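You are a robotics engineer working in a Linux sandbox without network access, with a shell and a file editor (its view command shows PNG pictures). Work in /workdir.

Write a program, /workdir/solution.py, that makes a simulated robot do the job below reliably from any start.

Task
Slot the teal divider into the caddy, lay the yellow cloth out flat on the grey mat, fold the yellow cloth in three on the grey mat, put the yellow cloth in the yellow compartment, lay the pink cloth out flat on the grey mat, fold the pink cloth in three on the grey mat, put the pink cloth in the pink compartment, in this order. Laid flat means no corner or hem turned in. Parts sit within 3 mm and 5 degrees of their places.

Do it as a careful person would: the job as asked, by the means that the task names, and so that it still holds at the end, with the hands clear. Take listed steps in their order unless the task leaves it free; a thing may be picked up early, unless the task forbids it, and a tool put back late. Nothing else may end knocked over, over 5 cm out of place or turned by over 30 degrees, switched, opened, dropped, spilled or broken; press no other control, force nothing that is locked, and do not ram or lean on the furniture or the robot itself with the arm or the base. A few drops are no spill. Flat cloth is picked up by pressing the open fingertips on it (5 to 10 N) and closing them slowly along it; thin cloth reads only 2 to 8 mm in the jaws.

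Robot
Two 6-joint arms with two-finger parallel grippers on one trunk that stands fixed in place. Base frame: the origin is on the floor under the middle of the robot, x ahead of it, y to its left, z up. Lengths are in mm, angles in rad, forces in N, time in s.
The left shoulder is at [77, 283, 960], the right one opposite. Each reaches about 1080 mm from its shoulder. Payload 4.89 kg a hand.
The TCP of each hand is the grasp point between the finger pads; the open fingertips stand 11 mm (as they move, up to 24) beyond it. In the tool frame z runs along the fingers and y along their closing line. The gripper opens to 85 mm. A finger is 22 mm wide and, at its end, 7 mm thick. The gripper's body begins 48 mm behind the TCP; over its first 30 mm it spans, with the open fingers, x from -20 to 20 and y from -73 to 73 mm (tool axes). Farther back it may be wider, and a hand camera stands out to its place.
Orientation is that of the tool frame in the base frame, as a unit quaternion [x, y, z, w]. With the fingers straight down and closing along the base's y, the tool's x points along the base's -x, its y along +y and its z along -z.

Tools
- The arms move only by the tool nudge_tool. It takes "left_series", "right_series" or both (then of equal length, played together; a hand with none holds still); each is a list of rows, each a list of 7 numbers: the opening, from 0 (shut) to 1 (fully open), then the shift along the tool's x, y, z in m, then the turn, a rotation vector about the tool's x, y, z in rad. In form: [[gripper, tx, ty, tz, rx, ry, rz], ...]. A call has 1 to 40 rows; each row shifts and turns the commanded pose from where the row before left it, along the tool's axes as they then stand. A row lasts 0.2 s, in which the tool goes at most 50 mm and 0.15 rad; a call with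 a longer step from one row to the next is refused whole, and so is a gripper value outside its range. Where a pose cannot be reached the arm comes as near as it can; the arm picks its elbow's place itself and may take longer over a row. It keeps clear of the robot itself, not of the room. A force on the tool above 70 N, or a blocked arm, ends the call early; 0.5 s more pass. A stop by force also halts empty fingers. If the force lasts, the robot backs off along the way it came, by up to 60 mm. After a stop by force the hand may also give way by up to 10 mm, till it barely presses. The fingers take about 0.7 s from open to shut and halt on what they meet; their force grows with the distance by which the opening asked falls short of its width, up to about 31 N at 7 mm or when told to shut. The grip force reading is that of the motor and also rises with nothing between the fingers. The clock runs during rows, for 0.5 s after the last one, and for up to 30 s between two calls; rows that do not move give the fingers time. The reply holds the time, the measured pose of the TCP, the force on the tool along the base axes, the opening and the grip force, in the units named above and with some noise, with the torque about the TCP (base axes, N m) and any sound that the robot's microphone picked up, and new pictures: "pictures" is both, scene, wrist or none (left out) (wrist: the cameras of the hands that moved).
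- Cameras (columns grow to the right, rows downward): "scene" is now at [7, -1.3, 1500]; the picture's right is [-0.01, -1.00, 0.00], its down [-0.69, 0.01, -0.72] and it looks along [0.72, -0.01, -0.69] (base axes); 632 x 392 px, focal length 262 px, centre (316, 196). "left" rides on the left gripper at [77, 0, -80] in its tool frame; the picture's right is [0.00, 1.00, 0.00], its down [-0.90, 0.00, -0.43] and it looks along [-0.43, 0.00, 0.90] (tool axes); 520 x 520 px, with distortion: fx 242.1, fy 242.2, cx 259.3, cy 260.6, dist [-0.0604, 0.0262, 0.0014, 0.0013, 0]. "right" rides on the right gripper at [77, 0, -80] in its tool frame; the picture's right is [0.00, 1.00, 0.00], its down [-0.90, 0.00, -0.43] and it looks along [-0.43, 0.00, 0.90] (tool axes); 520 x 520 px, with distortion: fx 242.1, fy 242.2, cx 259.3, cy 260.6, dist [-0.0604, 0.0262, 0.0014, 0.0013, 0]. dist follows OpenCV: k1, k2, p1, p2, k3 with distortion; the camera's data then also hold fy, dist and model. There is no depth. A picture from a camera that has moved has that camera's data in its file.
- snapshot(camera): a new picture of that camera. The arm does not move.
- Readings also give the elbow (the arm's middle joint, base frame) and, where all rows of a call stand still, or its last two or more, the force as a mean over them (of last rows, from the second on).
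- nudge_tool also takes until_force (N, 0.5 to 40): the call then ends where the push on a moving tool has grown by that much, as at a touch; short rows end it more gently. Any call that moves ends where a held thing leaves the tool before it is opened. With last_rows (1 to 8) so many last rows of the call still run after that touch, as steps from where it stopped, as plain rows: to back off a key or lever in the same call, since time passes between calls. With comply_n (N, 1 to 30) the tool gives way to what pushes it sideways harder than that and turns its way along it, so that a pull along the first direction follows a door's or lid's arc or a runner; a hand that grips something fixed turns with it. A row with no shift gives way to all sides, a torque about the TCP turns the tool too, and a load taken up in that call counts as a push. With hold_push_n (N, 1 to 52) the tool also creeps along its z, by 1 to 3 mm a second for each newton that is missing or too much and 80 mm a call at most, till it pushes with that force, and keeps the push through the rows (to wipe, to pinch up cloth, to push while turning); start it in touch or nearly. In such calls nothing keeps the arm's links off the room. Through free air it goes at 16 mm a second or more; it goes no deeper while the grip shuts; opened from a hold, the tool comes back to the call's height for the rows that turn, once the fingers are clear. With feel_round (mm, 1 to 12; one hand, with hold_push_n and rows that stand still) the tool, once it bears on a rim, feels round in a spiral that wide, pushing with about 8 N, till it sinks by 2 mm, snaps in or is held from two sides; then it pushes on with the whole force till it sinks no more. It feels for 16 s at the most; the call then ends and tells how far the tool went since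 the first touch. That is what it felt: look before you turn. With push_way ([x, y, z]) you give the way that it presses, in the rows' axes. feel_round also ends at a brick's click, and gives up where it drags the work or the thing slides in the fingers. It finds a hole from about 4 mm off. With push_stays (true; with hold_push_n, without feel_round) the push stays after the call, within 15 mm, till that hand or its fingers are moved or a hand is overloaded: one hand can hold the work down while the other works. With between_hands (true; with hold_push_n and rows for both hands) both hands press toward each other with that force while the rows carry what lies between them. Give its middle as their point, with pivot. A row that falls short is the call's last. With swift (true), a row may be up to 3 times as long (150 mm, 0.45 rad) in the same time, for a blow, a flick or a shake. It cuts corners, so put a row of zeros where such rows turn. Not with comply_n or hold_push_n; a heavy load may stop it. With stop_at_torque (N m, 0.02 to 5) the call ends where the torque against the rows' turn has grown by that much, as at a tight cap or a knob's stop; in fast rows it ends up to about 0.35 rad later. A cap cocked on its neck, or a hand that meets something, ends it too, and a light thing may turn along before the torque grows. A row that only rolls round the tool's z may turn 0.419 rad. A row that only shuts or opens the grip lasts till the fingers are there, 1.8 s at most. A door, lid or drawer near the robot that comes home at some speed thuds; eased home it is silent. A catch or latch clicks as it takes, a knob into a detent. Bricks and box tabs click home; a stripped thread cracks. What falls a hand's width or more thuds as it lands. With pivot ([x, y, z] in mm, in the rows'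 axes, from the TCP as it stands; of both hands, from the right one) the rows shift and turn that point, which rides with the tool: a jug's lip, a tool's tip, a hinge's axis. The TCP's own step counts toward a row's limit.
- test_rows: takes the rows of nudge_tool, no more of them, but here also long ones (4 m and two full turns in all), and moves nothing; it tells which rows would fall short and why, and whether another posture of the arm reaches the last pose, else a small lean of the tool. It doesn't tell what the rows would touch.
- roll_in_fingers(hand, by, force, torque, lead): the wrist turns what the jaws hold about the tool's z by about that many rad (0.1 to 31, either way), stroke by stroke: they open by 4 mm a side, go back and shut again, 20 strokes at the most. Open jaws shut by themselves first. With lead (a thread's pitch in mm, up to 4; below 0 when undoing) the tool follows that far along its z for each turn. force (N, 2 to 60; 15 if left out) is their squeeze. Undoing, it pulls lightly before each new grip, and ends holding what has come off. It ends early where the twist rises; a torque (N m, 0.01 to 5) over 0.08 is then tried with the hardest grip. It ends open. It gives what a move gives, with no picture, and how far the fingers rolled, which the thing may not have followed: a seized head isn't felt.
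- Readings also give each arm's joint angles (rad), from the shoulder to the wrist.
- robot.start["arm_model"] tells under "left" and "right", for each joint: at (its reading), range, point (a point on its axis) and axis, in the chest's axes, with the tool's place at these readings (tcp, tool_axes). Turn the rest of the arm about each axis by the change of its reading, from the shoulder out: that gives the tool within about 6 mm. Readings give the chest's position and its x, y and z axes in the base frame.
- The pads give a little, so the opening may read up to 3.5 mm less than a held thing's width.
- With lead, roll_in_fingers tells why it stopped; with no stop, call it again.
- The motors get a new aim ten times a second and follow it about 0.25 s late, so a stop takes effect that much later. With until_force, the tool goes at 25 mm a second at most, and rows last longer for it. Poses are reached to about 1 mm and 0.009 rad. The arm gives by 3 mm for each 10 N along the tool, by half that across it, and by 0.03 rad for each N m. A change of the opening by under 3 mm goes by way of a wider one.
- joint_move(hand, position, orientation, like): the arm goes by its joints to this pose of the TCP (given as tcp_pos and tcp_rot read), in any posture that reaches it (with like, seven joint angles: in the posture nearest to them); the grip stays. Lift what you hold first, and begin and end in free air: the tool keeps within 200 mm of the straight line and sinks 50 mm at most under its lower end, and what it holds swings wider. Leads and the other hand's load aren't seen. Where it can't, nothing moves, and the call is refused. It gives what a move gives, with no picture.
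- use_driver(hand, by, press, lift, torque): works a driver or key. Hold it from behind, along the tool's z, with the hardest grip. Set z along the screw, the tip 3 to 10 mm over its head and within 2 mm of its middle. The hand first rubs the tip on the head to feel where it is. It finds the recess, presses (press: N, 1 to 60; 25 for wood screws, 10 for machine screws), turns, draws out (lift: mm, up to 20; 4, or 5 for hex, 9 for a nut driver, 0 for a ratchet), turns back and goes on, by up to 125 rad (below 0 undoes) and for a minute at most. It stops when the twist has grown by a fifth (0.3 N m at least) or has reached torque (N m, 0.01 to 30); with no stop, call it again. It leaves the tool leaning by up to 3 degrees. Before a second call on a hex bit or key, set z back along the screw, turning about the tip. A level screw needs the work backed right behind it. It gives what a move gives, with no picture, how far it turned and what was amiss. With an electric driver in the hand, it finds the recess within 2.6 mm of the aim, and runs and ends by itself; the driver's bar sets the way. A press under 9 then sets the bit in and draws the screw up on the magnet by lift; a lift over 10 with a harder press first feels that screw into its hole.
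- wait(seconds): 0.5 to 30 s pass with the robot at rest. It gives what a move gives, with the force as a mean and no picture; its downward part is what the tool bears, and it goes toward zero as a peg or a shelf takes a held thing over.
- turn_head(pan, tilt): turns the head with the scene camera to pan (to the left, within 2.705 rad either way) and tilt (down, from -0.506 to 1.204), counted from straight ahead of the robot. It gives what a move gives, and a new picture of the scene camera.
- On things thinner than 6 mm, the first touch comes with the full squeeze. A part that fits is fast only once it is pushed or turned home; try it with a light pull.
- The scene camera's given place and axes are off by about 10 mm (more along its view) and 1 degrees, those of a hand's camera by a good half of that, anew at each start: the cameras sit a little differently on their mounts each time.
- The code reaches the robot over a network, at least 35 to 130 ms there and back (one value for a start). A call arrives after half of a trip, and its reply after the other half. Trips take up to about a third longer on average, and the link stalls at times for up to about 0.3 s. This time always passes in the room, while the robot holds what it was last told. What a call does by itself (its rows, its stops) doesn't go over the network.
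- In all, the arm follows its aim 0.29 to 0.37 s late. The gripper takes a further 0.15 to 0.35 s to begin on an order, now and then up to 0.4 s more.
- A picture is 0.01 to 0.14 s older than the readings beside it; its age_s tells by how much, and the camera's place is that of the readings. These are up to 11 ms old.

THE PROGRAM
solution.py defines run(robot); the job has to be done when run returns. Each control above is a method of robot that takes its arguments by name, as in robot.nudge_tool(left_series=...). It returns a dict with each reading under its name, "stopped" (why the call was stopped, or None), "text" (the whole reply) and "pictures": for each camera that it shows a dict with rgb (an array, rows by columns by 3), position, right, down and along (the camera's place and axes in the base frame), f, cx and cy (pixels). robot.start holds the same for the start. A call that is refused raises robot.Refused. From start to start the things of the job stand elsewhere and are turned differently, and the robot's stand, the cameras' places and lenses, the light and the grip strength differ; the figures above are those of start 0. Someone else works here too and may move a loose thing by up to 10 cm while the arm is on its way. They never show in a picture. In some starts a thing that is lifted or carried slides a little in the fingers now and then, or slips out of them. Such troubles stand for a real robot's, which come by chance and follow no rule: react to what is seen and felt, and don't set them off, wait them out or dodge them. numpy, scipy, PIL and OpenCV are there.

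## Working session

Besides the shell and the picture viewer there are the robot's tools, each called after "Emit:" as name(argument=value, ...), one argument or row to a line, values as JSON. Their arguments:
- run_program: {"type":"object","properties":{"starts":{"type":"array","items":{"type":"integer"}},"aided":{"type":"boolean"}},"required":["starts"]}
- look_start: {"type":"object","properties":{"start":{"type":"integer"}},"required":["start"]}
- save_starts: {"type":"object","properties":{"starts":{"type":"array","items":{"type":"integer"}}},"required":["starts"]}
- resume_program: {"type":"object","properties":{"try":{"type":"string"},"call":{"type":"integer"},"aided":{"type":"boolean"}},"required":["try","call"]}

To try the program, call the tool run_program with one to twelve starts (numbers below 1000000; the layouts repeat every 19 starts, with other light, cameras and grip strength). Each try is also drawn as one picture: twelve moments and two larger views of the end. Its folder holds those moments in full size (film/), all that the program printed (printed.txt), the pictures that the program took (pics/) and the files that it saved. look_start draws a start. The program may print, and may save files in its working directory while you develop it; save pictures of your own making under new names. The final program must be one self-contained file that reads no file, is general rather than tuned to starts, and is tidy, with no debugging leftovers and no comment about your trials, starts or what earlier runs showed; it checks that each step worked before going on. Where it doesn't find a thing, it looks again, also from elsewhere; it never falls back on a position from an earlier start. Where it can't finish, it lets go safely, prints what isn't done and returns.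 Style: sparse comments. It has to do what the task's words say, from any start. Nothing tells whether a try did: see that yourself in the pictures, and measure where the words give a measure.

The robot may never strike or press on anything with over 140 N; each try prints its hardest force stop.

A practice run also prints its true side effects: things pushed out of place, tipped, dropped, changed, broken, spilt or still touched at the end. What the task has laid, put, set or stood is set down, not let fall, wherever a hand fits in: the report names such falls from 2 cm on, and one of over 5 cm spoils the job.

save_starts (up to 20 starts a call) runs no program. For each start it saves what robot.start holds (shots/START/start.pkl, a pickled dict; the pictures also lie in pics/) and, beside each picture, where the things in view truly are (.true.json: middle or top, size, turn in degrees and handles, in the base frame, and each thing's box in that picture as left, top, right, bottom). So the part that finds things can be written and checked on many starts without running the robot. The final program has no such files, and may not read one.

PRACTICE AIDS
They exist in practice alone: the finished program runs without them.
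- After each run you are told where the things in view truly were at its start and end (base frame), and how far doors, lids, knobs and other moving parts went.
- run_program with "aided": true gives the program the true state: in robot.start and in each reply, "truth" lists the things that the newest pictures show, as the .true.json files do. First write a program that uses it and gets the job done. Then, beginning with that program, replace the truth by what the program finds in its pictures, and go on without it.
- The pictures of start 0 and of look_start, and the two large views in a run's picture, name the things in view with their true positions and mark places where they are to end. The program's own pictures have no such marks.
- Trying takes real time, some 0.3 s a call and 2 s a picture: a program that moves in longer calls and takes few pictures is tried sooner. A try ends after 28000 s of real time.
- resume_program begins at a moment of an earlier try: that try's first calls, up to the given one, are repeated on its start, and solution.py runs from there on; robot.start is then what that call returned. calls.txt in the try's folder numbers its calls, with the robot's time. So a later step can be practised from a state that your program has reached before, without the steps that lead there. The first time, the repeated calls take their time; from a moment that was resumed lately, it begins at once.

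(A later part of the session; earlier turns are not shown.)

View /workdir/v/check0.png

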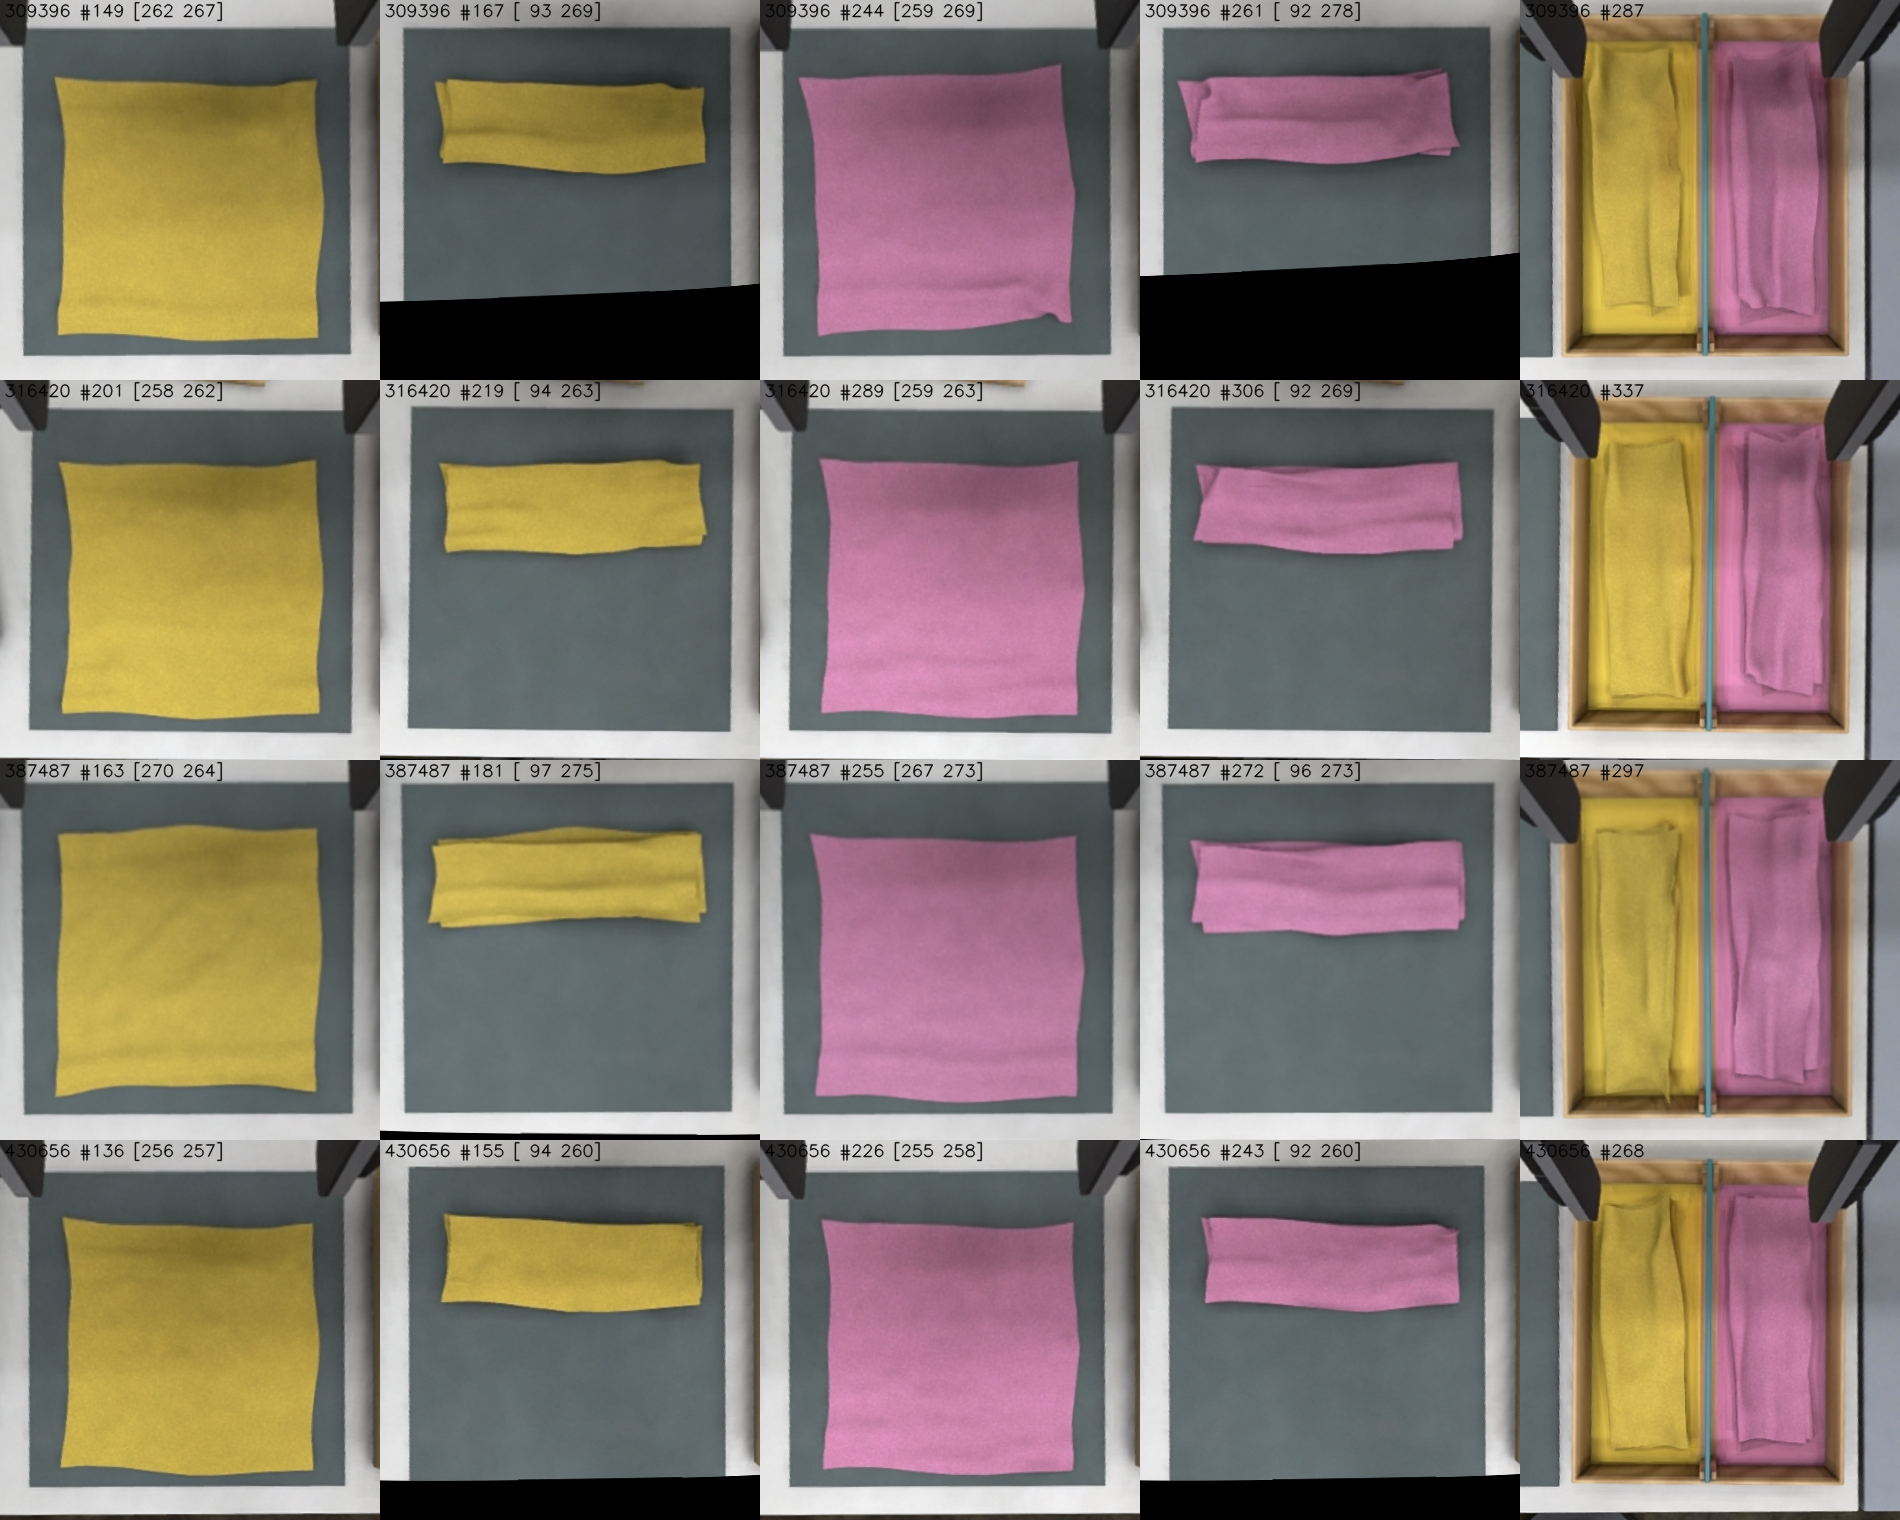

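View /workdir/v/check1.png

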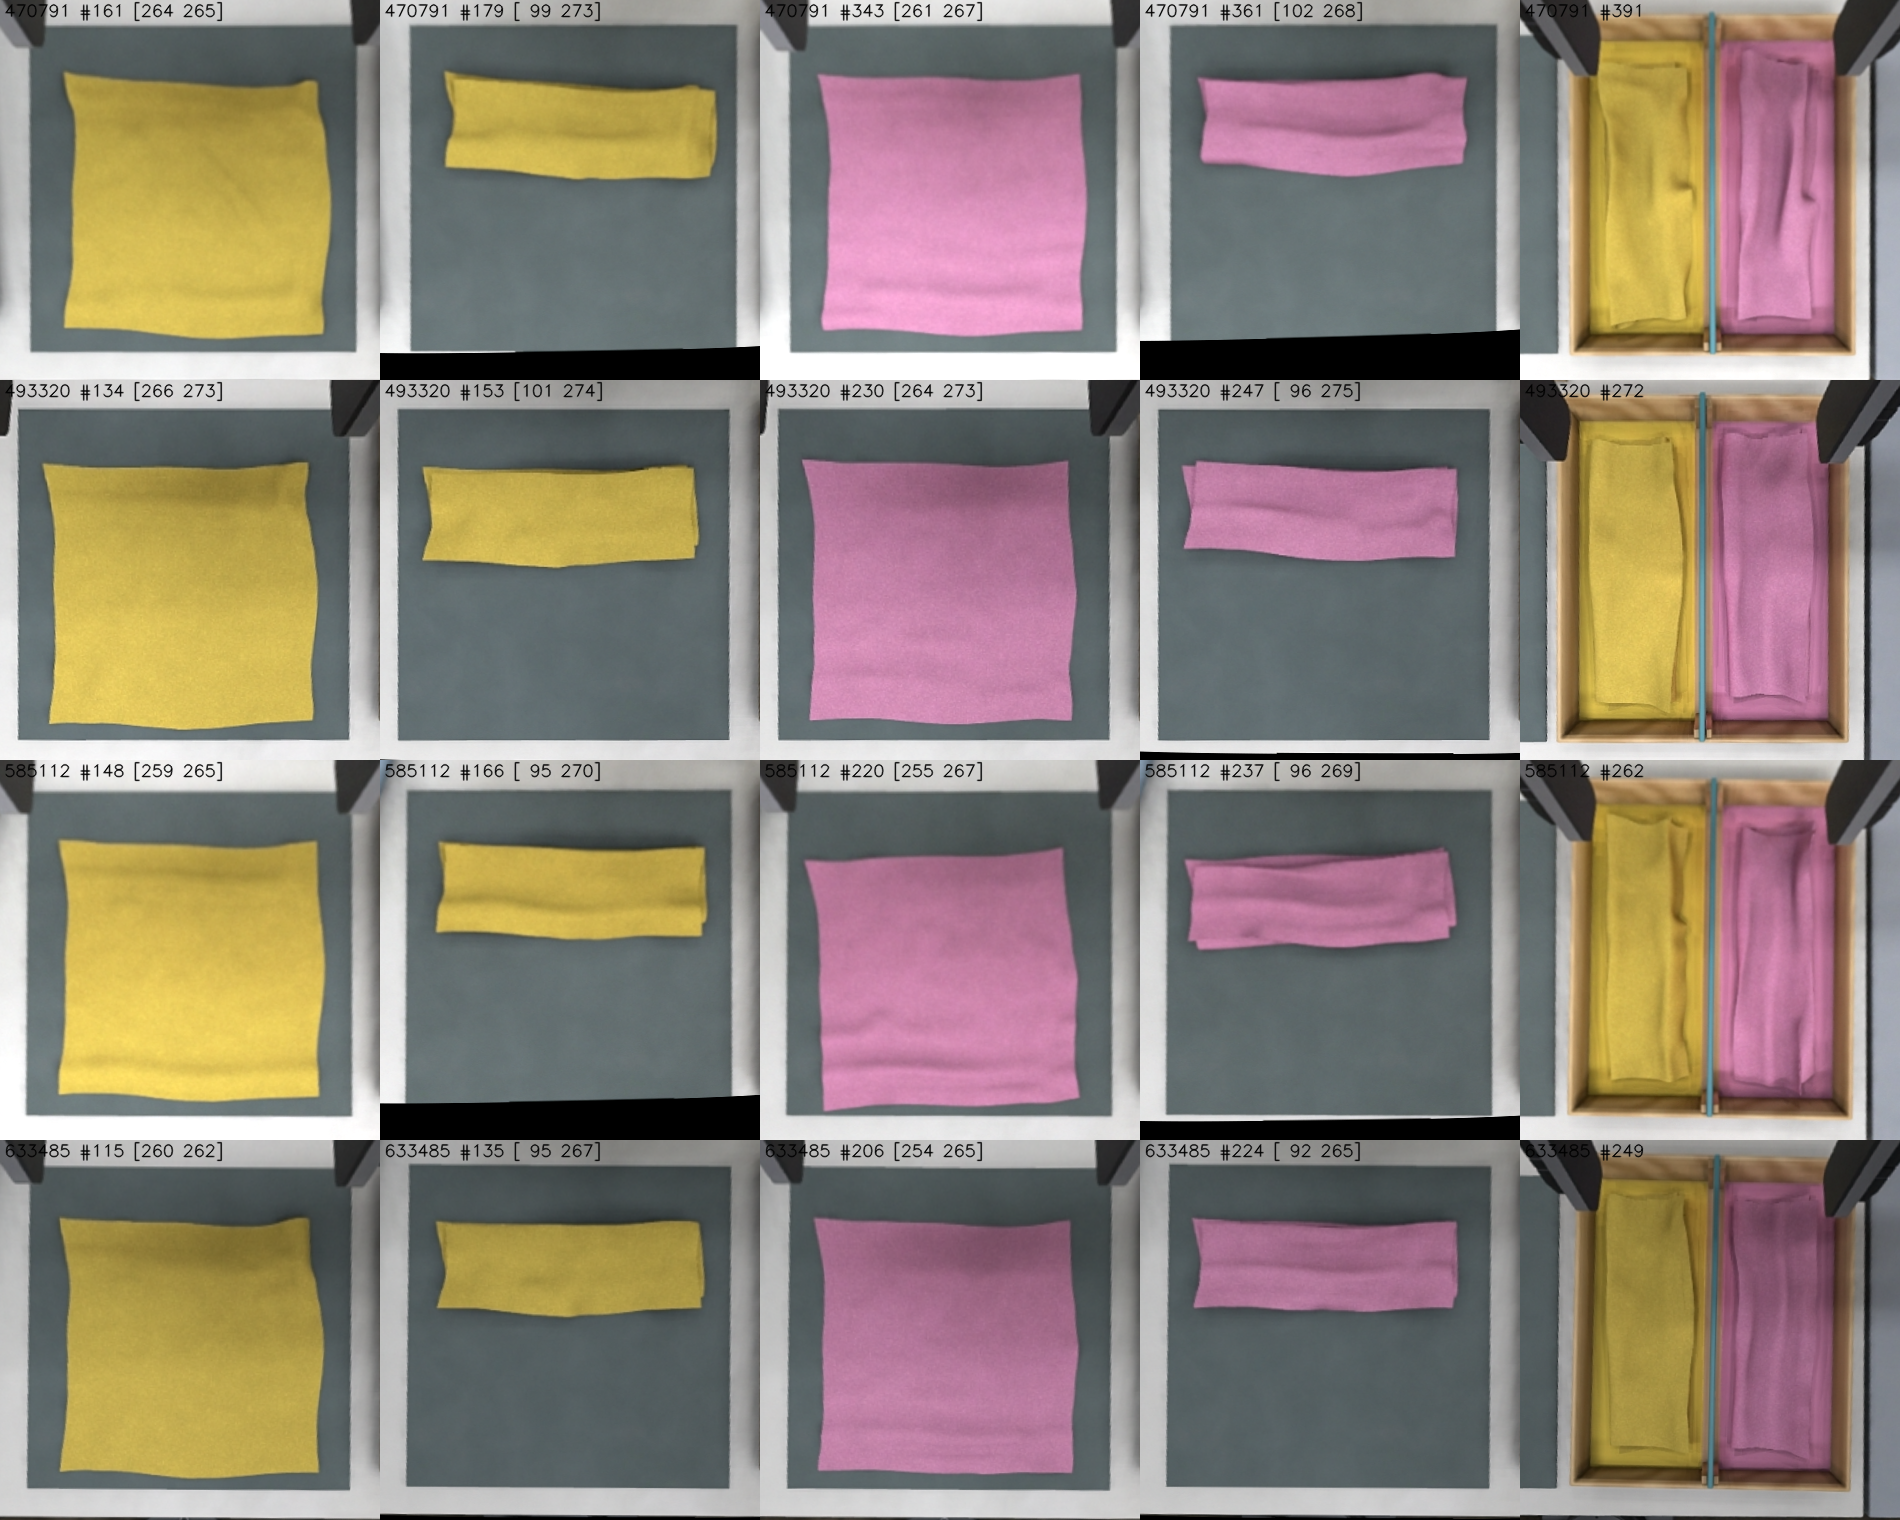

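View /workdir/v/check2.png

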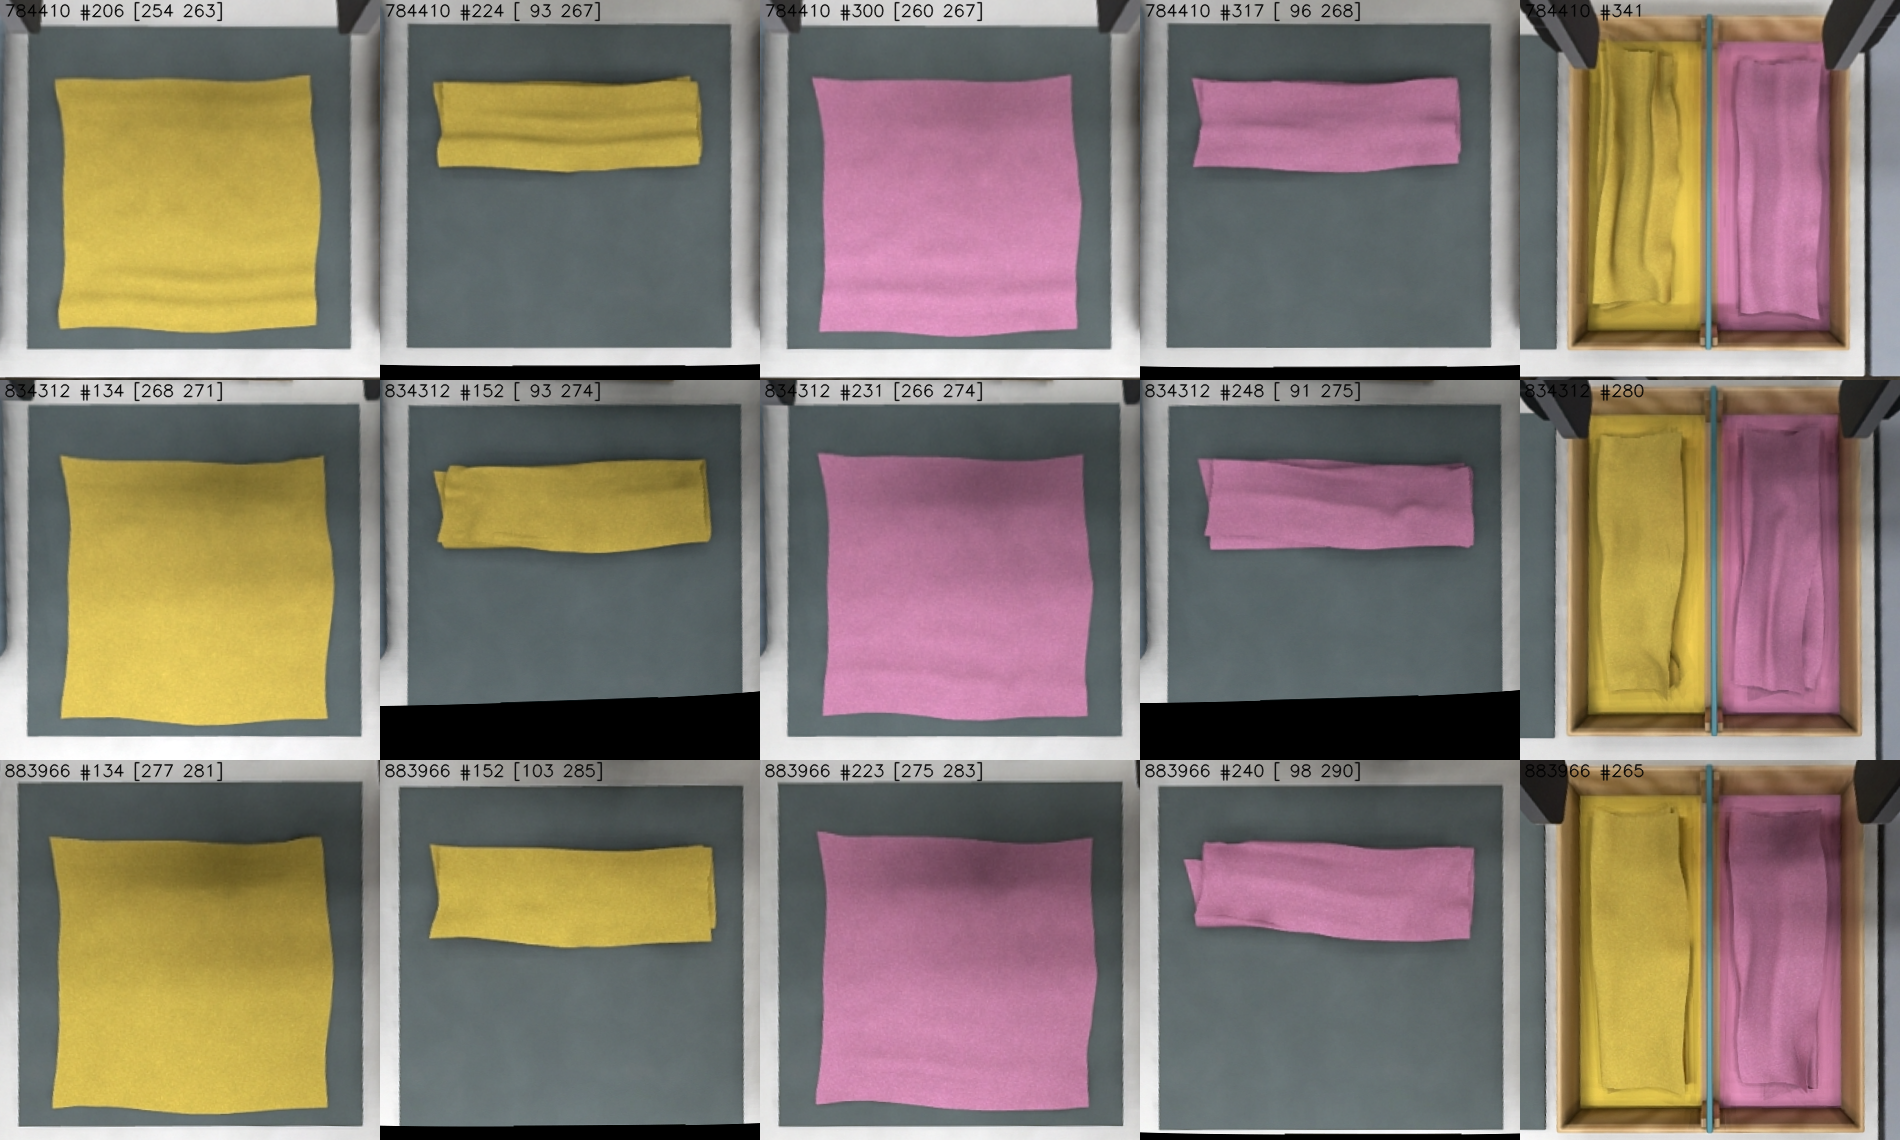

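```bash
cd /workdir; cat dev/p3_divider.py; cat dev/off.py; cat runs/057_start80515/printed.txt
```

```text
# ---------------------------------------------------------------- the table

class Table:
    """What is known of the work place; measuring the mat also calibrates the hand cameras."""

    def __init__(self, arms):
        self.arms = arms
        self.mats = {}
        self.caddy = self.yellow_side = None
        arms.park(*HANDS)
        rough = self.find_mat()
        for h in HANDS:
            rough = self.mats[h] = self.calibrate(h, rough)
            if h == 'left':
                arms.park(h)
        self.mat = self.mats['right']
        self.calibrate_head()

    def head_views(self):
        for pan, tilt in ((0.0, 0.8), (-0.45, 0.75), (0.45, 0.75), (0.0, 0.55)):
            self.arms.robot.turn_head(pan=pan, tilt=tilt)
            yield self.arms.look('scene')

    def hand_views(self, h, places):
        for x, y in places:
            self.arms.travel(**{h: camera_at((x, y, TABLE_GUESS + 400), 0)})
            yield self.arms.look(h)

    def find_mat(self):
        for views in (self.head_views(), self.hand_views('left', ((600, 100), (600, -100)))):
            for view in views:
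                mat = rough_mat(view)
                if mat is not None:
                    return mat
        raise Failed('the grey mat was not found')

    def calibrate(self, h, mat):
        arms, s = self.arms, SIDE[h]
        for attempt in range(3):
            arms.white[h], arms.mount[h] = np.ones(3), np.zeros(6)
            arms.travel(**{h: camera_at(mat.point(-105, 0, 310 + 30 * attempt), 0)})
            views = [arms.look(h)]
            mat = rough_mat(views[0]) or mat
            arms.white[h] = table_white(Plan(views[0], mat.centre, 220, mat.z, 3.0).rgb)
            views[0].rgb /= arms.white[h].astype(np.float32)
            for u, v, z, yaw, tilt in ((0, 40 * s, 280, -80 * s, 0), (-150, 0, 200, 0, -12), (0, -20 * s, 240, 80 * s, 22)):
                arms.travel(**{h: camera_at(mat.point(u, v, z + 30 * attempt), yaw, tilt)})
                views.append(arms.look(h))
            fit = fit_mount(views, mat)
            if fit is not None:
                arms.mount[h] = fit[0]
                log('calib', h, np.degrees(fit[0][:3]), fit[0][3:], fit[1].centre, fit[1].yaw)
                return fit[1]
        raise Failed(f'the {h} camera could not be calibrated on the mat')

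    def calibrate_head(self):
        view = next(self.head_views())
        seen = rough_mat(view)
        if seen is not None:
            self.arms.mount['scene'][:3] = Rot.align_vectors([view.rays(self.mat.centre)], [view.rays(seen.centre)])[0].as_rotvec()

    def left_view(self):
        """A picture of the left camera, placed as the right arm measures the table."""
        view, a, b = self.arms.look('left'), self.mats['left'], self.mats['right']
        turn = Rot.from_euler('z', b.yaw - a.yaw, degrees=True).as_matrix()
        view.R, view.pos = turn @ view.R, b.centre + turn @ (view.pos - a.centre)
        return view

    def search(self, finder, places):
        """The first result of `finder` in pictures of the head, then of the right hand."""
        self.arms.park(*HANDS)
        for view in self.head_views():
            tint = table_white(Plan(view, self.mat.centre, 260, self.mat.z, 3.0).rgb * self.arms.white['scene'])
            view.rgb *= (self.arms.white['scene'] / tint).astype(np.float32)
            self.arms.white['scene'] = tint
            found = finder(view)
            if found is not None:
                return found
        for view in self.hand_views('right', [self.mat.point(u, v)[:2] for u, v in places]):
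            found = finder(view)
            if found is not None:
                return found
        return None

    def find_caddy(self):
        found = self.search(lambda view: rough_caddy(view, self.mat.centre), ((-60, -300), (-60, 0), (80, -200)))
        if found is None:
            raise Failed('the caddy was not found')
        self.caddy, self.yellow_side = found

    def measure_caddy(self):
        """Averages two looks from either side of the slot."""
        fits = []
        for attempt in range(7):
            if self.caddy is None or (attempt == 4 and not fits):
                self.find_caddy()
            place = self.caddy.point(-25, 40 if attempt % 2 else -40, 270 + 30 * (attempt // 2))
            self.arms.travel(right=camera_at(place, self.caddy.yaw, 12))
            view = self.arms.look('right')
            self.caddy, self.yellow_side = rough_caddy(view, self.mat.centre) or (self.caddy, self.yellow_side)
            fit = fit_caddy(view, self.caddy, self.yellow_side)
            if fit is None:
                continue
            self.caddy = fit
            fits.append(fit)
            if len(fits) > 1 and np.linalg.norm(fit.centre - fits[-2].centre) < 3:
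                self.caddy = Frame((fit.centre + fits[-2].centre) / 2, (fit.yaw + fits[-2].yaw) / 2)
                return
        raise Failed('the caddy could not be measured')

    def caddy_unmoved(self):
        fit = fit_caddy(self.arms.look('right'), self.caddy, self.yellow_side, 0)
        if fit is None:
            return False
        off = self.caddy.local(fit.centre)
        return abs(off[0]) < 4 and abs(off[1]) < 1.5 and abs(fit.yaw - self.caddy.yaw) < 0.5


# ---------------------------------------------------------------- the divider

class Divider:
    REST_HEIGHT = 26.5  # of the standing board's middle over the mat
    RIM = 35.0  # of the caddy over its floor
    END = 122  # from the board's middle to a grasp at its end

    def __init__(self, table):
        self.table, self.arms = table, table.arms
        self.z = table.mat.z + self.REST_HEIGHT
        self.hold = None  # the board's middle and turn in the tool's frame
        self.bias = None  # of the left camera along the slot
        self.slide = 0.0
        self.dropped, self.misses = False, 0

    def grasp_pose(self, board):
        """Square to the board and near its middle, leaning only as far as the reach asks."""
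        options = []
        outward = self.arms.outward('right', board.centre)
        along = board.u * np.sign(board.u @ outward)
        across = board.v * np.sign(board.v @ outward)
        for shift in (0, 15, 30):
            for pitch in (0, 10, 20, 30):
                for roll in range(0, 46):
                    yaw = wrap(bearing(-along)) if pitch else wrap(board.yaw + 90, 180) - 90
                    rot = (Rot.from_rotvec(np.radians(roll) * np.cross(-UP, across))
                           * Pose((0, 0, 0), yaw, pitch * along).rot)
                    top = board.centre - shift * along + UP * BOARD[2] / 2
                    pose = Pose.of(top + (12 - 0.25 * roll) * rot.apply(UP), rot, yaw, 50)
                    if self.arms.spare_reach('right', pose) > 3:
                        options.append((3 * roll + 0.3 * pitch + 0.3 * shift, pose))
                        break
        if not options:
            raise Failed('the divider is out of reach')
        return min(options, key=lambda o: o[0])[1]

    def find(self):
        board = self.table.search(lambda view: rough_board(view, self.table.mat.centre, self.z, 520),
                                  ((100, 0), (100, -250), (100, 150), (-100, 0)))
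        if board is None:
            raise Failed('the divider was not found')
        return board

    def pick(self):
        arms = self.arms
        board = self.find()
        for attempt in range(12):
            lying = self.lying(board) if attempt or self.dropped else None
            if lying is not None:
                if self.raise_lying(lying):
                    return
                board = self.find()
                continue
            across = board.v * np.sign(board.v @ arms.outward('right', board.centre))
            arms.travel(right=camera_on(board.centre, bearing(across), 290 + 30 * (attempt % 3), 38))
            view = arms.look('right')
            seen = rough_board(view, board.centre, self.z, 320)
            if seen is None:
                board = self.find()
                continue
            exact = standing_board(view, seen)
            board = exact or seen
            if exact is None and attempt < 2:
                continue
            grasp = self.grasp_pose(board)
            back = -grasp.rot.apply(UP)
            arms.travel(right=[grasp.moved(110 * back), grasp.moved(45 * back)])
            if not self.still_standing(board) or not arms.go(right=grasp, step=8, until_force=6):
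                arms.go(right=arms.aim['right'].moved(100 * back))
                continue
            arms.go(right=gripping(grasp, (35, 22, 14, 8, 0, 0)))
            log('closed', arms.width('right'), arms.force('right'), arms.now['right_ft_torque'])
            if not 2 < arms.width('right') < 8:
                arms.go(right=[grasp, grasp.moved(100 * back)])
                continue
            arms.holding['right'] = 1.5
            upright = Rot.from_euler('z', board.yaw, degrees=True)
            tipped = Rot.align_vectors([grasp.rot.apply([0, 1, 0]), board.u],
                                       [board.v * np.sign(board.v @ grasp.rot.apply([0, 1, 0])), board.u])[0] * upright
            centre = board.centre + (UP - tipped.apply(UP)) * BOARD[2] / 2
            self.hold = grasp.rot.inv().apply(centre - grasp.pos) * [1, 0, 1], grasp.rot.inv() * tipped
            self.draw_out(grasp, -across)
            return
        raise Failed('the divider could not be picked up')

    def draw_out(self, grasp, aside):
        """Lifts the board out of its rest; a rest that hangs on is set down again."""
        arms, (offset, turn) = self.arms, self.hold
        free = grasp.moved(-32 * grasp.rot.apply(UP))
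        feet = np.array([[[u, v, -BOARD[2] / 2] for u in range(-80, 81, 5)] for v in (-15, 15)])
        for _ in range(4):
            arms.go(right=free, step=8)
            arms.go(right=[free.moved(28 * aside)] * 3, step=14)
            tool = arms.measured('right')
            rgb = arms.look('right').sample(tool.pos + (feet @ turn.as_matrix().T + offset) @ tool.rot.as_matrix().T)
            log('NOTE rest', coloured(rgb, 'wood').mean(1), (tones(rgb)[2] > 0.25).mean(1))
            if coloured(rgb, 'wood').mean(1).min() < 0.25:
                break
            arms.go(right=free, step=14)
            arms.go(right=grasp.toward(free, 0.25), step=8, until_force=3)
        arms.go(right=arms.aim['right'].moved(35 * UP), step=25)

    def still_standing(self, board):
        top = np.array([board.point(u, 0, BOARD[2] / 2) for u in np.linspace(-50, 50, 21)])
        near = np.stack([top + v * board.v for v in np.linspace(-5, 5, 11)])
        return coloured(self.arms.look('right').sample(near), 'teal').any(0).mean() > 0.7

    def lying(self, board):
        """The board's frame if it lies flat, judged from above."""
        arms, centre = self.arms, at(board.centre, self.table.mat.z + 5)
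        arms.travel(right=camera_on(centre, bearing(arms.outward('right', centre)), 330, 18))
        plan = Plan(arms.look('right'), centre, 260, centre[2])
        picture(plan, 'board')
        for blob in blobs(closed(coloured(plan.rgb, 'teal'), 9), 6000):
            centre, long, short, yaw = plan.rectangle(blob)
            log('lying?', centre, long, short, yaw)
            if abs(long - BOARD[0]) < 35 and 33 < short < 65:
                return Frame(centre, yaw)
        return None

    def flat_grasps(self, board):
        """Grasps across the lying board, the best first: (hand, pose, whether it suits a handover)."""
        options = []
        for h in HANDS:
            for u in (-self.END, -60, 0, 60, self.END):
                at_end = h == 'left' and abs(u) == self.END
                yaw = bearing(-u * board.u) if at_end else wrap(board.yaw, 180)
                point = at(board.point(u, 0), self.table.mat.z - 2)
                way = board.u * np.sign(board.u @ self.arms.outward(h, point))
                pose = self.arms.tips_at(h, point, yaw, 66, way=way)
                lean = np.linalg.norm(pose.lean)
                if lean < 55 and abs(yaw) < 150:
                    options.append((lean + abs(yaw) / 60 - abs(u) / 60 - 5 * at_end, h, pose, at_end and lean == 0))
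        return [option[1:] for option in sorted(options, key=lambda o: o[0])]

    def raise_lying(self, board):
        """Takes the board across its width and hands it over, or first lays it on the mat within the left hand's reach."""
        arms, mat = self.arms, self.table.mat
        grasps = self.flat_grasps(board)
        if not grasps:
            raise Failed('the lying divider is out of reach')
        h, pose, direct = grasps[self.misses % len(grasps)]
        log('flat grasp', h, pose.pos, pose.yaw, pose.lean)
        arms.park(OTHER[h])
        arms.travel(**{h: [pose.moved(130 * UP), pose.moved(50 * UP)]})
        arms.settle(h)
        arms.go(**{h: pose.moved(-6 * UP)}, step=8, until_force=4)
        down = arms.aim[h]
        arms.go(**{h: [down.opened(g).moved(UP) for g in (66, 58, 52, 46)] + [down.opened(46).but(gap=0).moved(UP)] * 3})
        log('flat closed', arms.width(h), arms.measured(h).pos[2] + 21.5 - 43 - mat.z, arms.force(h))
        if not 36 < arms.width(h) < 50:
            arms.go(**{h: [down.moved(3 * UP)] * 3 + [down.moved(70 * UP)]})
            self.misses += 1
            return False
        arms.holding[h], self.misses = 30.0, 0
        arms.go(**{h: arms.aim[h].moved(75 * UP)}, step=15)
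        if direct and self.hand_over():
            return True
        on_mat = pose.moved(at(mat.centre - board.centre, 0))
        arms.go(**{h: on_mat.moved(80 * UP)}, step=25, turn=0.08)
        arms.set_down({h: on_mat.moved(-8 * UP)})
        return False

    def hand_over(self):
        """The left hand tips the board, and the right hand takes it by its upper edge."""
        arms, mat = self.arms, self.table.mat
        centre = mat.point(20, 0, 140)
        offer = Pose(centre - self.END * mat.u, mat.yaw, -45 * mat.v)
        offer = offer.moved(-18 * offer.rot.apply(UP))
        grasp = Pose(centre, mat.yaw, 45 * mat.v, 66)
        back = -grasp.rot.apply(UP)
        grasp = grasp.moved(11 * back)
        if not arms.go(left=[offer.but(lean=0 * UP), offer], step=25, turn=0.08):
            return False
        arms.travel(right=[grasp.moved(150 * back), grasp.moved(60 * back)])
        if arms.go(right=grasp, step=8, until_force=4):
            arms.go(right=gripping(grasp, (50, 35, 22, 14, 8, 0, 0)))
        log('handed', arms.width('right'), arms.width('left'), arms.force('right'))
        if not 2 < arms.width('right') < 20:
            arms.go(right=[arms.aim['right'].but(gap=66)] * 3 + [grasp.moved(150 * back)])
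            arms.park('right')
            return False
        arms.holding = {'left': None, 'right': 1.5}
        offer = offer.but(gap=75)
        arms.go(left=[offer] * 3 + [offer.moved(-120 * offer.rot.apply(UP))], step=20)
        arms.park('left')
        self.hold = np.array([0, 0, 11.0]), Pose(centre).rot.inv()
        return True

    def tool_for(self, near, far, slide=0.0):
        """The hand's pose that puts the held board's lower corners at (aside, height over the caddy's floor)."""
        caddy, (offset, turn) = self.table.caddy, self.hold
        aside, rise = np.subtract(far, near) / BOARD[0]
        board = Rot.from_euler('ZY', [np.radians(caddy.yaw) + aside, -np.arcsin(rise)])
        centre = caddy.point(slide, *np.add(near, far) / 2) + board.apply(UP) * BOARD[2] / 2
        rot = board * Rot.from_euler('z', np.pi * (turn.apply([1, 0, 0])[0] > 0)) * turn.inv()
        return Pose.of(centre - rot.apply(offset), rot, caddy.yaw, 0)

    def hover(self):
        """Brings the board next to the slot and makes sure that the caddy is still there."""
        for attempt in range(3):
            self.arms.travel(right=self.tool_for((25, self.RIM + 55), (25, self.RIM + 55)))
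            if attempt == 2 or self.table.caddy_unmoved():
                return
            self.table.measure_caddy()

    def side_views(self):
        caddy = self.table.caddy
        for attempt in range(3):
            stand = camera_on(caddy.point(0, 0, self.RIM + 15), caddy.yaw - 90, 320 + 30 * attempt, 55 - 5 * attempt)
            if np.linalg.norm(self.arms.aim['left'].pos - stand.pos) > 20:
                self.arms.travel(left=stand)
            yield self.table.left_view()

    def seen_board(self, centre):
        """The middle and the slope of the board over the slot, judged against the caddy by the left camera."""
        caddy = self.table.caddy
        for view in self.side_views():
            ends = board_ends(view, centre, caddy.u, UP)
            floor = floor_edges(view, caddy, 'yellow' if self.table.yellow_side > 0 else 'pink', 1, 8)[1:]
            if self.bias is None and min(map(len, floor)) > 4:
                self.bias = np.mean([np.median(caddy.local(pts)[:, 0]) for pts in floor]) * caddy.u
            if ends is not None and self.bias is not None:
                log('seen', ends.mean(0) - centre, self.bias, ends[1, 2] - ends[0, 2], np.linalg.norm(ends[1] - ends[0]))
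                return ends.mean(0) - self.bias, np.arcsin((ends[1, 2] - ends[0, 2]) / BOARD[0])
        raise Failed('the held divider could not be seen')

    def measure_hold(self):
        """Updates how the board sits in the fingers; returns the heights of its near and far lower corner."""
        tool, (offset, turn) = self.arms.measured('right'), self.hold
        centre, slope = self.seen_board(tool.pos + tool.rot.apply(offset))
        along = (tool.rot * turn).apply([1, 0, 0])
        slipped = slope - np.arcsin(along[2] * np.sign(along @ self.table.caddy.u))
        turn = tool.rot.inv() * Rot.from_rotvec(-slipped * self.table.caddy.v) * tool.rot * turn
        self.hold = tool.rot.inv().apply(centre - tool.pos) * [1, 0, 1], turn
        return centre[2] - self.table.caddy.z - BOARD[2] / 2 + np.array([-0.5, 0.5]) * slope * BOARD[0]

    def sweep(self, width):
        """Places (aside, height) for a lower corner that feels from side to side for its slot as it sinks."""
        t = np.linspace(0, 1, 39)
        aside = width * np.sin(6 * np.pi * t) * np.interp(t, [0, 0.1, 0.75, 1], [0.6, 1, 1, 0.3])
        return np.c_[aside, self.RIM + np.interp(t, [0, 0.75, 1], [1.5, -3.5, -8])]

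    def enter(self, width):
        """Feels the far end into its ribs, then the near end while the far one bears against the caddy's wall."""
        arms, rim = self.arms, self.RIM
        self.bias, self.slide = None, 3.0
        for near, far in ((45, 45), (20, 10)):
            arms.go(right=self.tool_for((0, rim + near), (0, rim + far), -3), step=15)
            arms.settle('right')
            self.measure_hold()
        arms.go(right=[self.tool_for((0, rim + 10), far, -3) for far in self.sweep(width)])
        heights = self.measure_hold()
        log('far', heights - rim, arms.force('right'), arms.now['right_ft_torque'])
        for width in (3.0, 4.0, 5.0):
            if heights[1] > rim - 3.5:
                return False
            arms.go(right=self.tool_for((0, rim + 6), (0, rim - 8), self.slide), step=2)
            log('wall', arms.force('right'), arms.now['right_ft_torque'])
            slides = self.slide + np.linspace(0, 1.5, 39)
            arms.go(right=[self.tool_for(near, (0, rim - 8), slide) for near, slide in zip(self.sweep(width), slides)])
            self.slide = slides[-1]
            heights = self.measure_hold()
            log('near', heights - rim, arms.force('right'), arms.now['right_ft_torque'])
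            if heights.max() < rim - 3.5:
                return True
        return False

    def press_home(self):
        """Presses the board down, and lets go if it then stands level on the caddy's floor."""
        arms = self.arms
        arms.go(right=[self.tool_for((0, z), (0, z), self.slide - 1) for z in (14, -6)], step=4, until_force=6)
        level = arms.aim['right']
        arms.go(right=[level] * 6, hold_push_n=12)
        log('down', arms.measured('right').pos - self.tool_for((0, 0), (0, 0)).pos, arms.force('right'), arms.now['right_ft_torque'])
        arms.go(right=level)
        if not self.seated():
            return False
        arms.holding['right'] = None
        arms.go(right=level.but(gap=30))
        arms.go(right=level.but(gap=30).moved(80 * UP))
        return True

    def seated(self):
        for view in self.side_views():
            tops = board_top(view, self.table.caddy)
            log('seated?', tops)
            if tops is not None:
                return abs(tops - BOARD[2] - 1).max() < 6
        return False

    def slot_in(self):
        arms = self.arms
        self.table.measure_caddy()
        for attempt in range(7):
            try:
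                if arms.holding['right'] is None:
                    self.pick()
                self.hover()
                if self.enter(3.0 + 0.7 * min(attempt, 3)) and self.press_home() and self.seated():
                    log('seated', True)
                    return
                arms.go(right=arms.aim['right'].moved(45 * UP), step=12)
            except Slipped:
                self.dropped = True
        raise Failed('the divider did not go into its slot')
import sys,re,glob,json
sys.path.insert(0,'/workdir/dev')
import cam, numpy as np
np.set_printoptions(precision=2, suppress=True, linewidth=220)
exec(open('/workdir/dev/p1_vision.py').read())
exec(open('/workdir/dev/p2_motion.py').read())
def log(*a): print(*[round(float(x),2) if isinstance(x,(float,np.floating)) else x for x in a])
def calib(run):
    out={}
    import os
    if not os.path.exists(run+'/log.txt'):
        for h in HANDS:
            fs=sorted(glob.glob(run+f'/pics/*_{h}.png'))[1:5]; mat=rough_mat(View(cam.load(fs[0])))
            w=table_white(Plan(View(cam.load(fs[0])),mat.centre,220,mat.z,3.0).rgb)
            m,mat=fit_mount([View(cam.load(f),white=w) for f in fs],mat); out[h]=(m,w,mat)
        return out
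    for l in open(run+'/log.txt'):
        if ' calib ' in l:
            n=[float(x) for x in re.findall(r'-?\d+\.?\d*',l)][1:]
            h='left' if 'left' in l else 'right'
            mat=Frame(n[6:9],n[9])
            if ' W ' in l: w=np.array(n[10:13])
            else:
                f=[f for f in sorted(glob.glob(run+f'/pics/*_{h}.png'))][1]
                w=table_white(Plan(View(cam.load(f)),mat.centre,220,mat.z,3.0).rgb)
            out[h]=(np.r_[np.radians(n[:3]),n[3:6]],w,mat)
    return out
def views(run,h,after=0,c=None):
    c=c or calib(run)
    for f in sorted(glob.glob(run+f'/pics/*_{h}.png')):
        if int(f.split('/')[-1][:3])>after: yield f,View(cam.load(f),c[h][0],c[h][1])
Stopped: the divider did not go into its slot. Not done: slot the divider into the caddy; lay out, fold and store the yellow cloth; lay out, fold and store the pink cloth.
```

```bash
cd /workdir; grep -n "def board_top" -A60 solution.py; grep -n "def teal" -A25 solution.py; ls runs/057_start80515/pics | head -60; cat dev/verify.py
```

```text
339:def board_top(view, caddy):
340-    """Heights of the slotted board's upper edge over the caddy's floor, near both ends."""
341-    tops = [edge_points(view, caddy.point(70 * end, 0, BOARD[2]), caddy.point(125 * end, 0, BOARD[2]), UP, 16,
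342-                        lambda rgb: -tones(rgb)[0], lambda rgb: tones(rgb)[0] < -0.3, lambda rgb: tones(rgb)[0] > -0.3, 20)
343-            for end in (-1, 1)]
344-    return np.array([np.median(top[:, 2]) - caddy.z for top in tops]) if min(map(len, tops)) > 4 else None
345-
346-
347-class Sheet:
348-    """A cloth's outline seen from above, in the frame of its bounding rectangle."""
349-
350-    def __init__(self, plan, mask):
351-        self.plan, self.mask = plan, ndimage.binary_fill_holes(mask)
352-        centre, long, short, yaw = plan.rectangle(self.mask)
353-        self.frame = Frame(centre, wrap(yaw, 90))
354-        self.size = np.array([long, short] if abs(yaw) < 45 else [short, long])
355-        self.area = self.mask.sum() * plan.res ** 2
356-        self.middle = plan.grid[self.mask].mean(0)
357-        contours, _ = cv2.findContours(self.mask.astype(np.uint8), cv2.RETR_EXTERNAL, cv2.CHAIN_APPROX_NONE)
358-        self.outline = plan.world(max(contours, key=len)[:, 0])
359-
360-    def turned(self, yaw):
361-        """The same outline, with its ends and sides counted along another bearing."""
362-        sheet = copy.copy(self)
363-        sheet.frame = Frame(self.frame.centre, yaw)
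364-        sheet.size = np.ptp(sheet.frame.local(self.outline), axis=0)
365-        return sheet
366-
367-    def covers(self, pts):
368-        px = (np.asarray(pts)[..., :2] - self.plan.origin) / self.plan.res
369-        return ndimage.map_coordinates(self.mask.astype(np.float32), [px[..., 1], px[..., 0]], order=1)
370-
371-    def corner(self, end, side):
372-        return self.outline[np.argmax(self.frame.local(self.outline) @ [end, side])]
373-
374-    def squareness(self, end, side):
375-        """How well the outline at this corner matches a right angle: 1 for a true, flat corner."""
376-        s, t = np.meshgrid(np.arange(-12, 45.0), np.arange(-12, 45.0))
377-        inside, best = (s > -1) & (t > -1), 0
378-        for turn in range(-24, 25, 4):
379-            u = heading(self.frame.yaw + turn)
380-            seen = self.covers(self.corner(end, side) - s[..., None] * end * u - t[..., None] * side * left_of(u))
381-            best = max(best, 1 - abs(seen - inside).sum() / inside.sum())
382-        return best
383-
384-    def corner_angle(self, end, side):
385-        """The outline's angle close to the corner, in degrees; a turned-in corner is blunt."""
386-        ring = np.array([heading(deg) for deg in range(0, 360, 3)])
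387-        return 360 * self.covers(self.corner(end, side) + 14 * ring).mean()
388-
389-    def relief(self):
390-        """The strongest shading within the outline, and how much the shading varies at each corner."""
391-        inner = ndimage.binary_erosion(self.mask, iterations=4)
392-        weight = inner.astype(np.float32)
393-        shade = np.log(self.plan.rgb.max(-1) + 0.02) * weight
394-        fine, coarse = (cv2.GaussianBlur(shade, (0, 0), s)[inner] / cv2.GaussianBlur(weight, (0, 0), s)[inner] for s in (2.5, 8))
395-        near = {c: np.linalg.norm(self.plan.grid[inner] - self.corner(*c), axis=1) < 35 for c in CORNERS}
396-        return abs(fine - coarse).max(), {c: (fine - coarse)[near[c]].std() for c in CORNERS}
397-
398-    def is_even(self, tolerance):
399-        """Whether the shading shows neither a ridge nor an arched corner."""
000_left.json
000_left.png
000_right.json
000_right.png
000_scene.json
000_scene.png
002_scene.json
002_scene.png
003_scene.json
003_scene.png
005_left.json
005_left.png
008_left.json
008_left.png
010_left.json
010_left.png
013_left.json
013_left.png
017_right.json
017_right.png
019_right.json
019_right.png
022_right.json
022_right.png
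024_right.json
024_right.png
025_scene.json
025_scene.png
026_scene.json
026_scene.png
028_scene.json
028_scene.png
029_scene.json
029_scene.png
031_right.json
031_right.png
033_right.json
033_right.png
036_scene.json
036_scene.png
037_scene.json
037_scene.png
039_right.json
039_right.png
042_right.json
042_right.png
048_right.json
048_right.png
052_right.json
052_right.png
057_left.json
057_left.png
060_left.json
060_left.png
063_left.json
063_left.png
067_left.json
067_left.png
072_left.json
072_left.png
# stages of each try, from its saved pictures: the last flat look, the folded look and the caddy
import sys,glob,json,os,re
sys.path.insert(0,'/workdir')
exec(open('/workdir/solution.py').read())
from PIL import Image
MATS=[(760,-25),(660,-75),(760,-125),(710,25),(610,-75),(660,25),(660,-25),(710,-25),(610,-75),(710,-25),(660,25),(660,25),(710,75),(660,-25),(710,-75),(660,75),(610,-75),(760,25),(660,-75)]
def load(f):
    d=json.load(open(f)); d['rgb']=np.array(Image.open(f[:-4]+'png').convert('RGB')); return d
def top(view,c,z,txt,half=190):
    p=Plan(view,c,half,z); im=np.ascontiguousarray(np.clip(p.rgb*215,0,255).astype(np.uint8).transpose(1,0,2)[::-1,::-1,::-1])
    for i,t in enumerate(txt.split('\n')): cv2.putText(im,t,(4,16+17*i),0,0.55,(0,0,0),2 if 0 else 1,cv2.LINE_AA)
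    return im
def stages(d):
    s=int(d.split('start')[-1]); m=np.array([*MATS[s%19],742.]); caddy=Frame(m+[5,-325,3],0)
    fs=sorted(glob.glob(d+'/pics/*_right.json'),key=lambda f:int(os.path.basename(f).split('_')[0]))
    white=None; looks={'yellow':[],'pink':[]}; last=None
    for f in fs[1:]:
        pic=load(f); v=View(pic); n=int(os.path.basename(f).split('_')[0])
        if white is None: white=table_white(Plan(v,m,220,742,3.0).rgb)
        v=View(pic,white=white); h=v.pos[2]-742
        if 335<h<420 and v.pos[1]>m[1]-120 and n>60:
            for name in looks:
                sh=find_sheet(v,name,m,230,743,caddy)
                if sh is not None and np.linalg.norm(sh.middle-m)<130: looks[name].append((n,v,sh))
        if v.pos[1]<m[1]-250 and h>250: last=(n,v)
    return s,m,caddy,looks,last
if __name__=='__main__':
    rows=[]
    ds=sorted(glob.glob(f'/workdir/runs/{sys.argv[1]}_start*'),key=lambda d:int(d.split('start')[-1]))
    if len(sys.argv)>2: ds=[d for d in ds if d.split('start')[-1] in sys.argv[2:]]
    for d in ds:
        s,m,caddy,looks,last=stages(d); row=[]; txt=f'{s}:'
        for name,L in looks.items():
            kinds=''.join('F' if sh.size[0]<125 and sh.size[1]>235 else 'o' if np.sqrt(sh.area)>248 else '.' for _,_,sh in L)
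            k=len(kinds.rstrip('F'))-1; txt+=f' {name} {kinds}'
            for n,v,sh in (L[k],L[k+1]):
                row.append(top(v,m,743,f'{s} #{n} {sh.size.round().astype(int)}'))
            txt+=f' flat {np.sqrt(L[k][2].area):.0f} folded {L[k+1][2].area/L[k+1][2].size[1]:.0f} |'
        row.append(top(last[1],caddy.centre,750,f'{s} #{last[0]}')); rows.append(np.hstack(row)); print(txt)
    for i in range(0,len(rows),4): cv2.imwrite(f'/workdir/v/check{i//4}.png',np.vstack(rows[i:i+4]))
```

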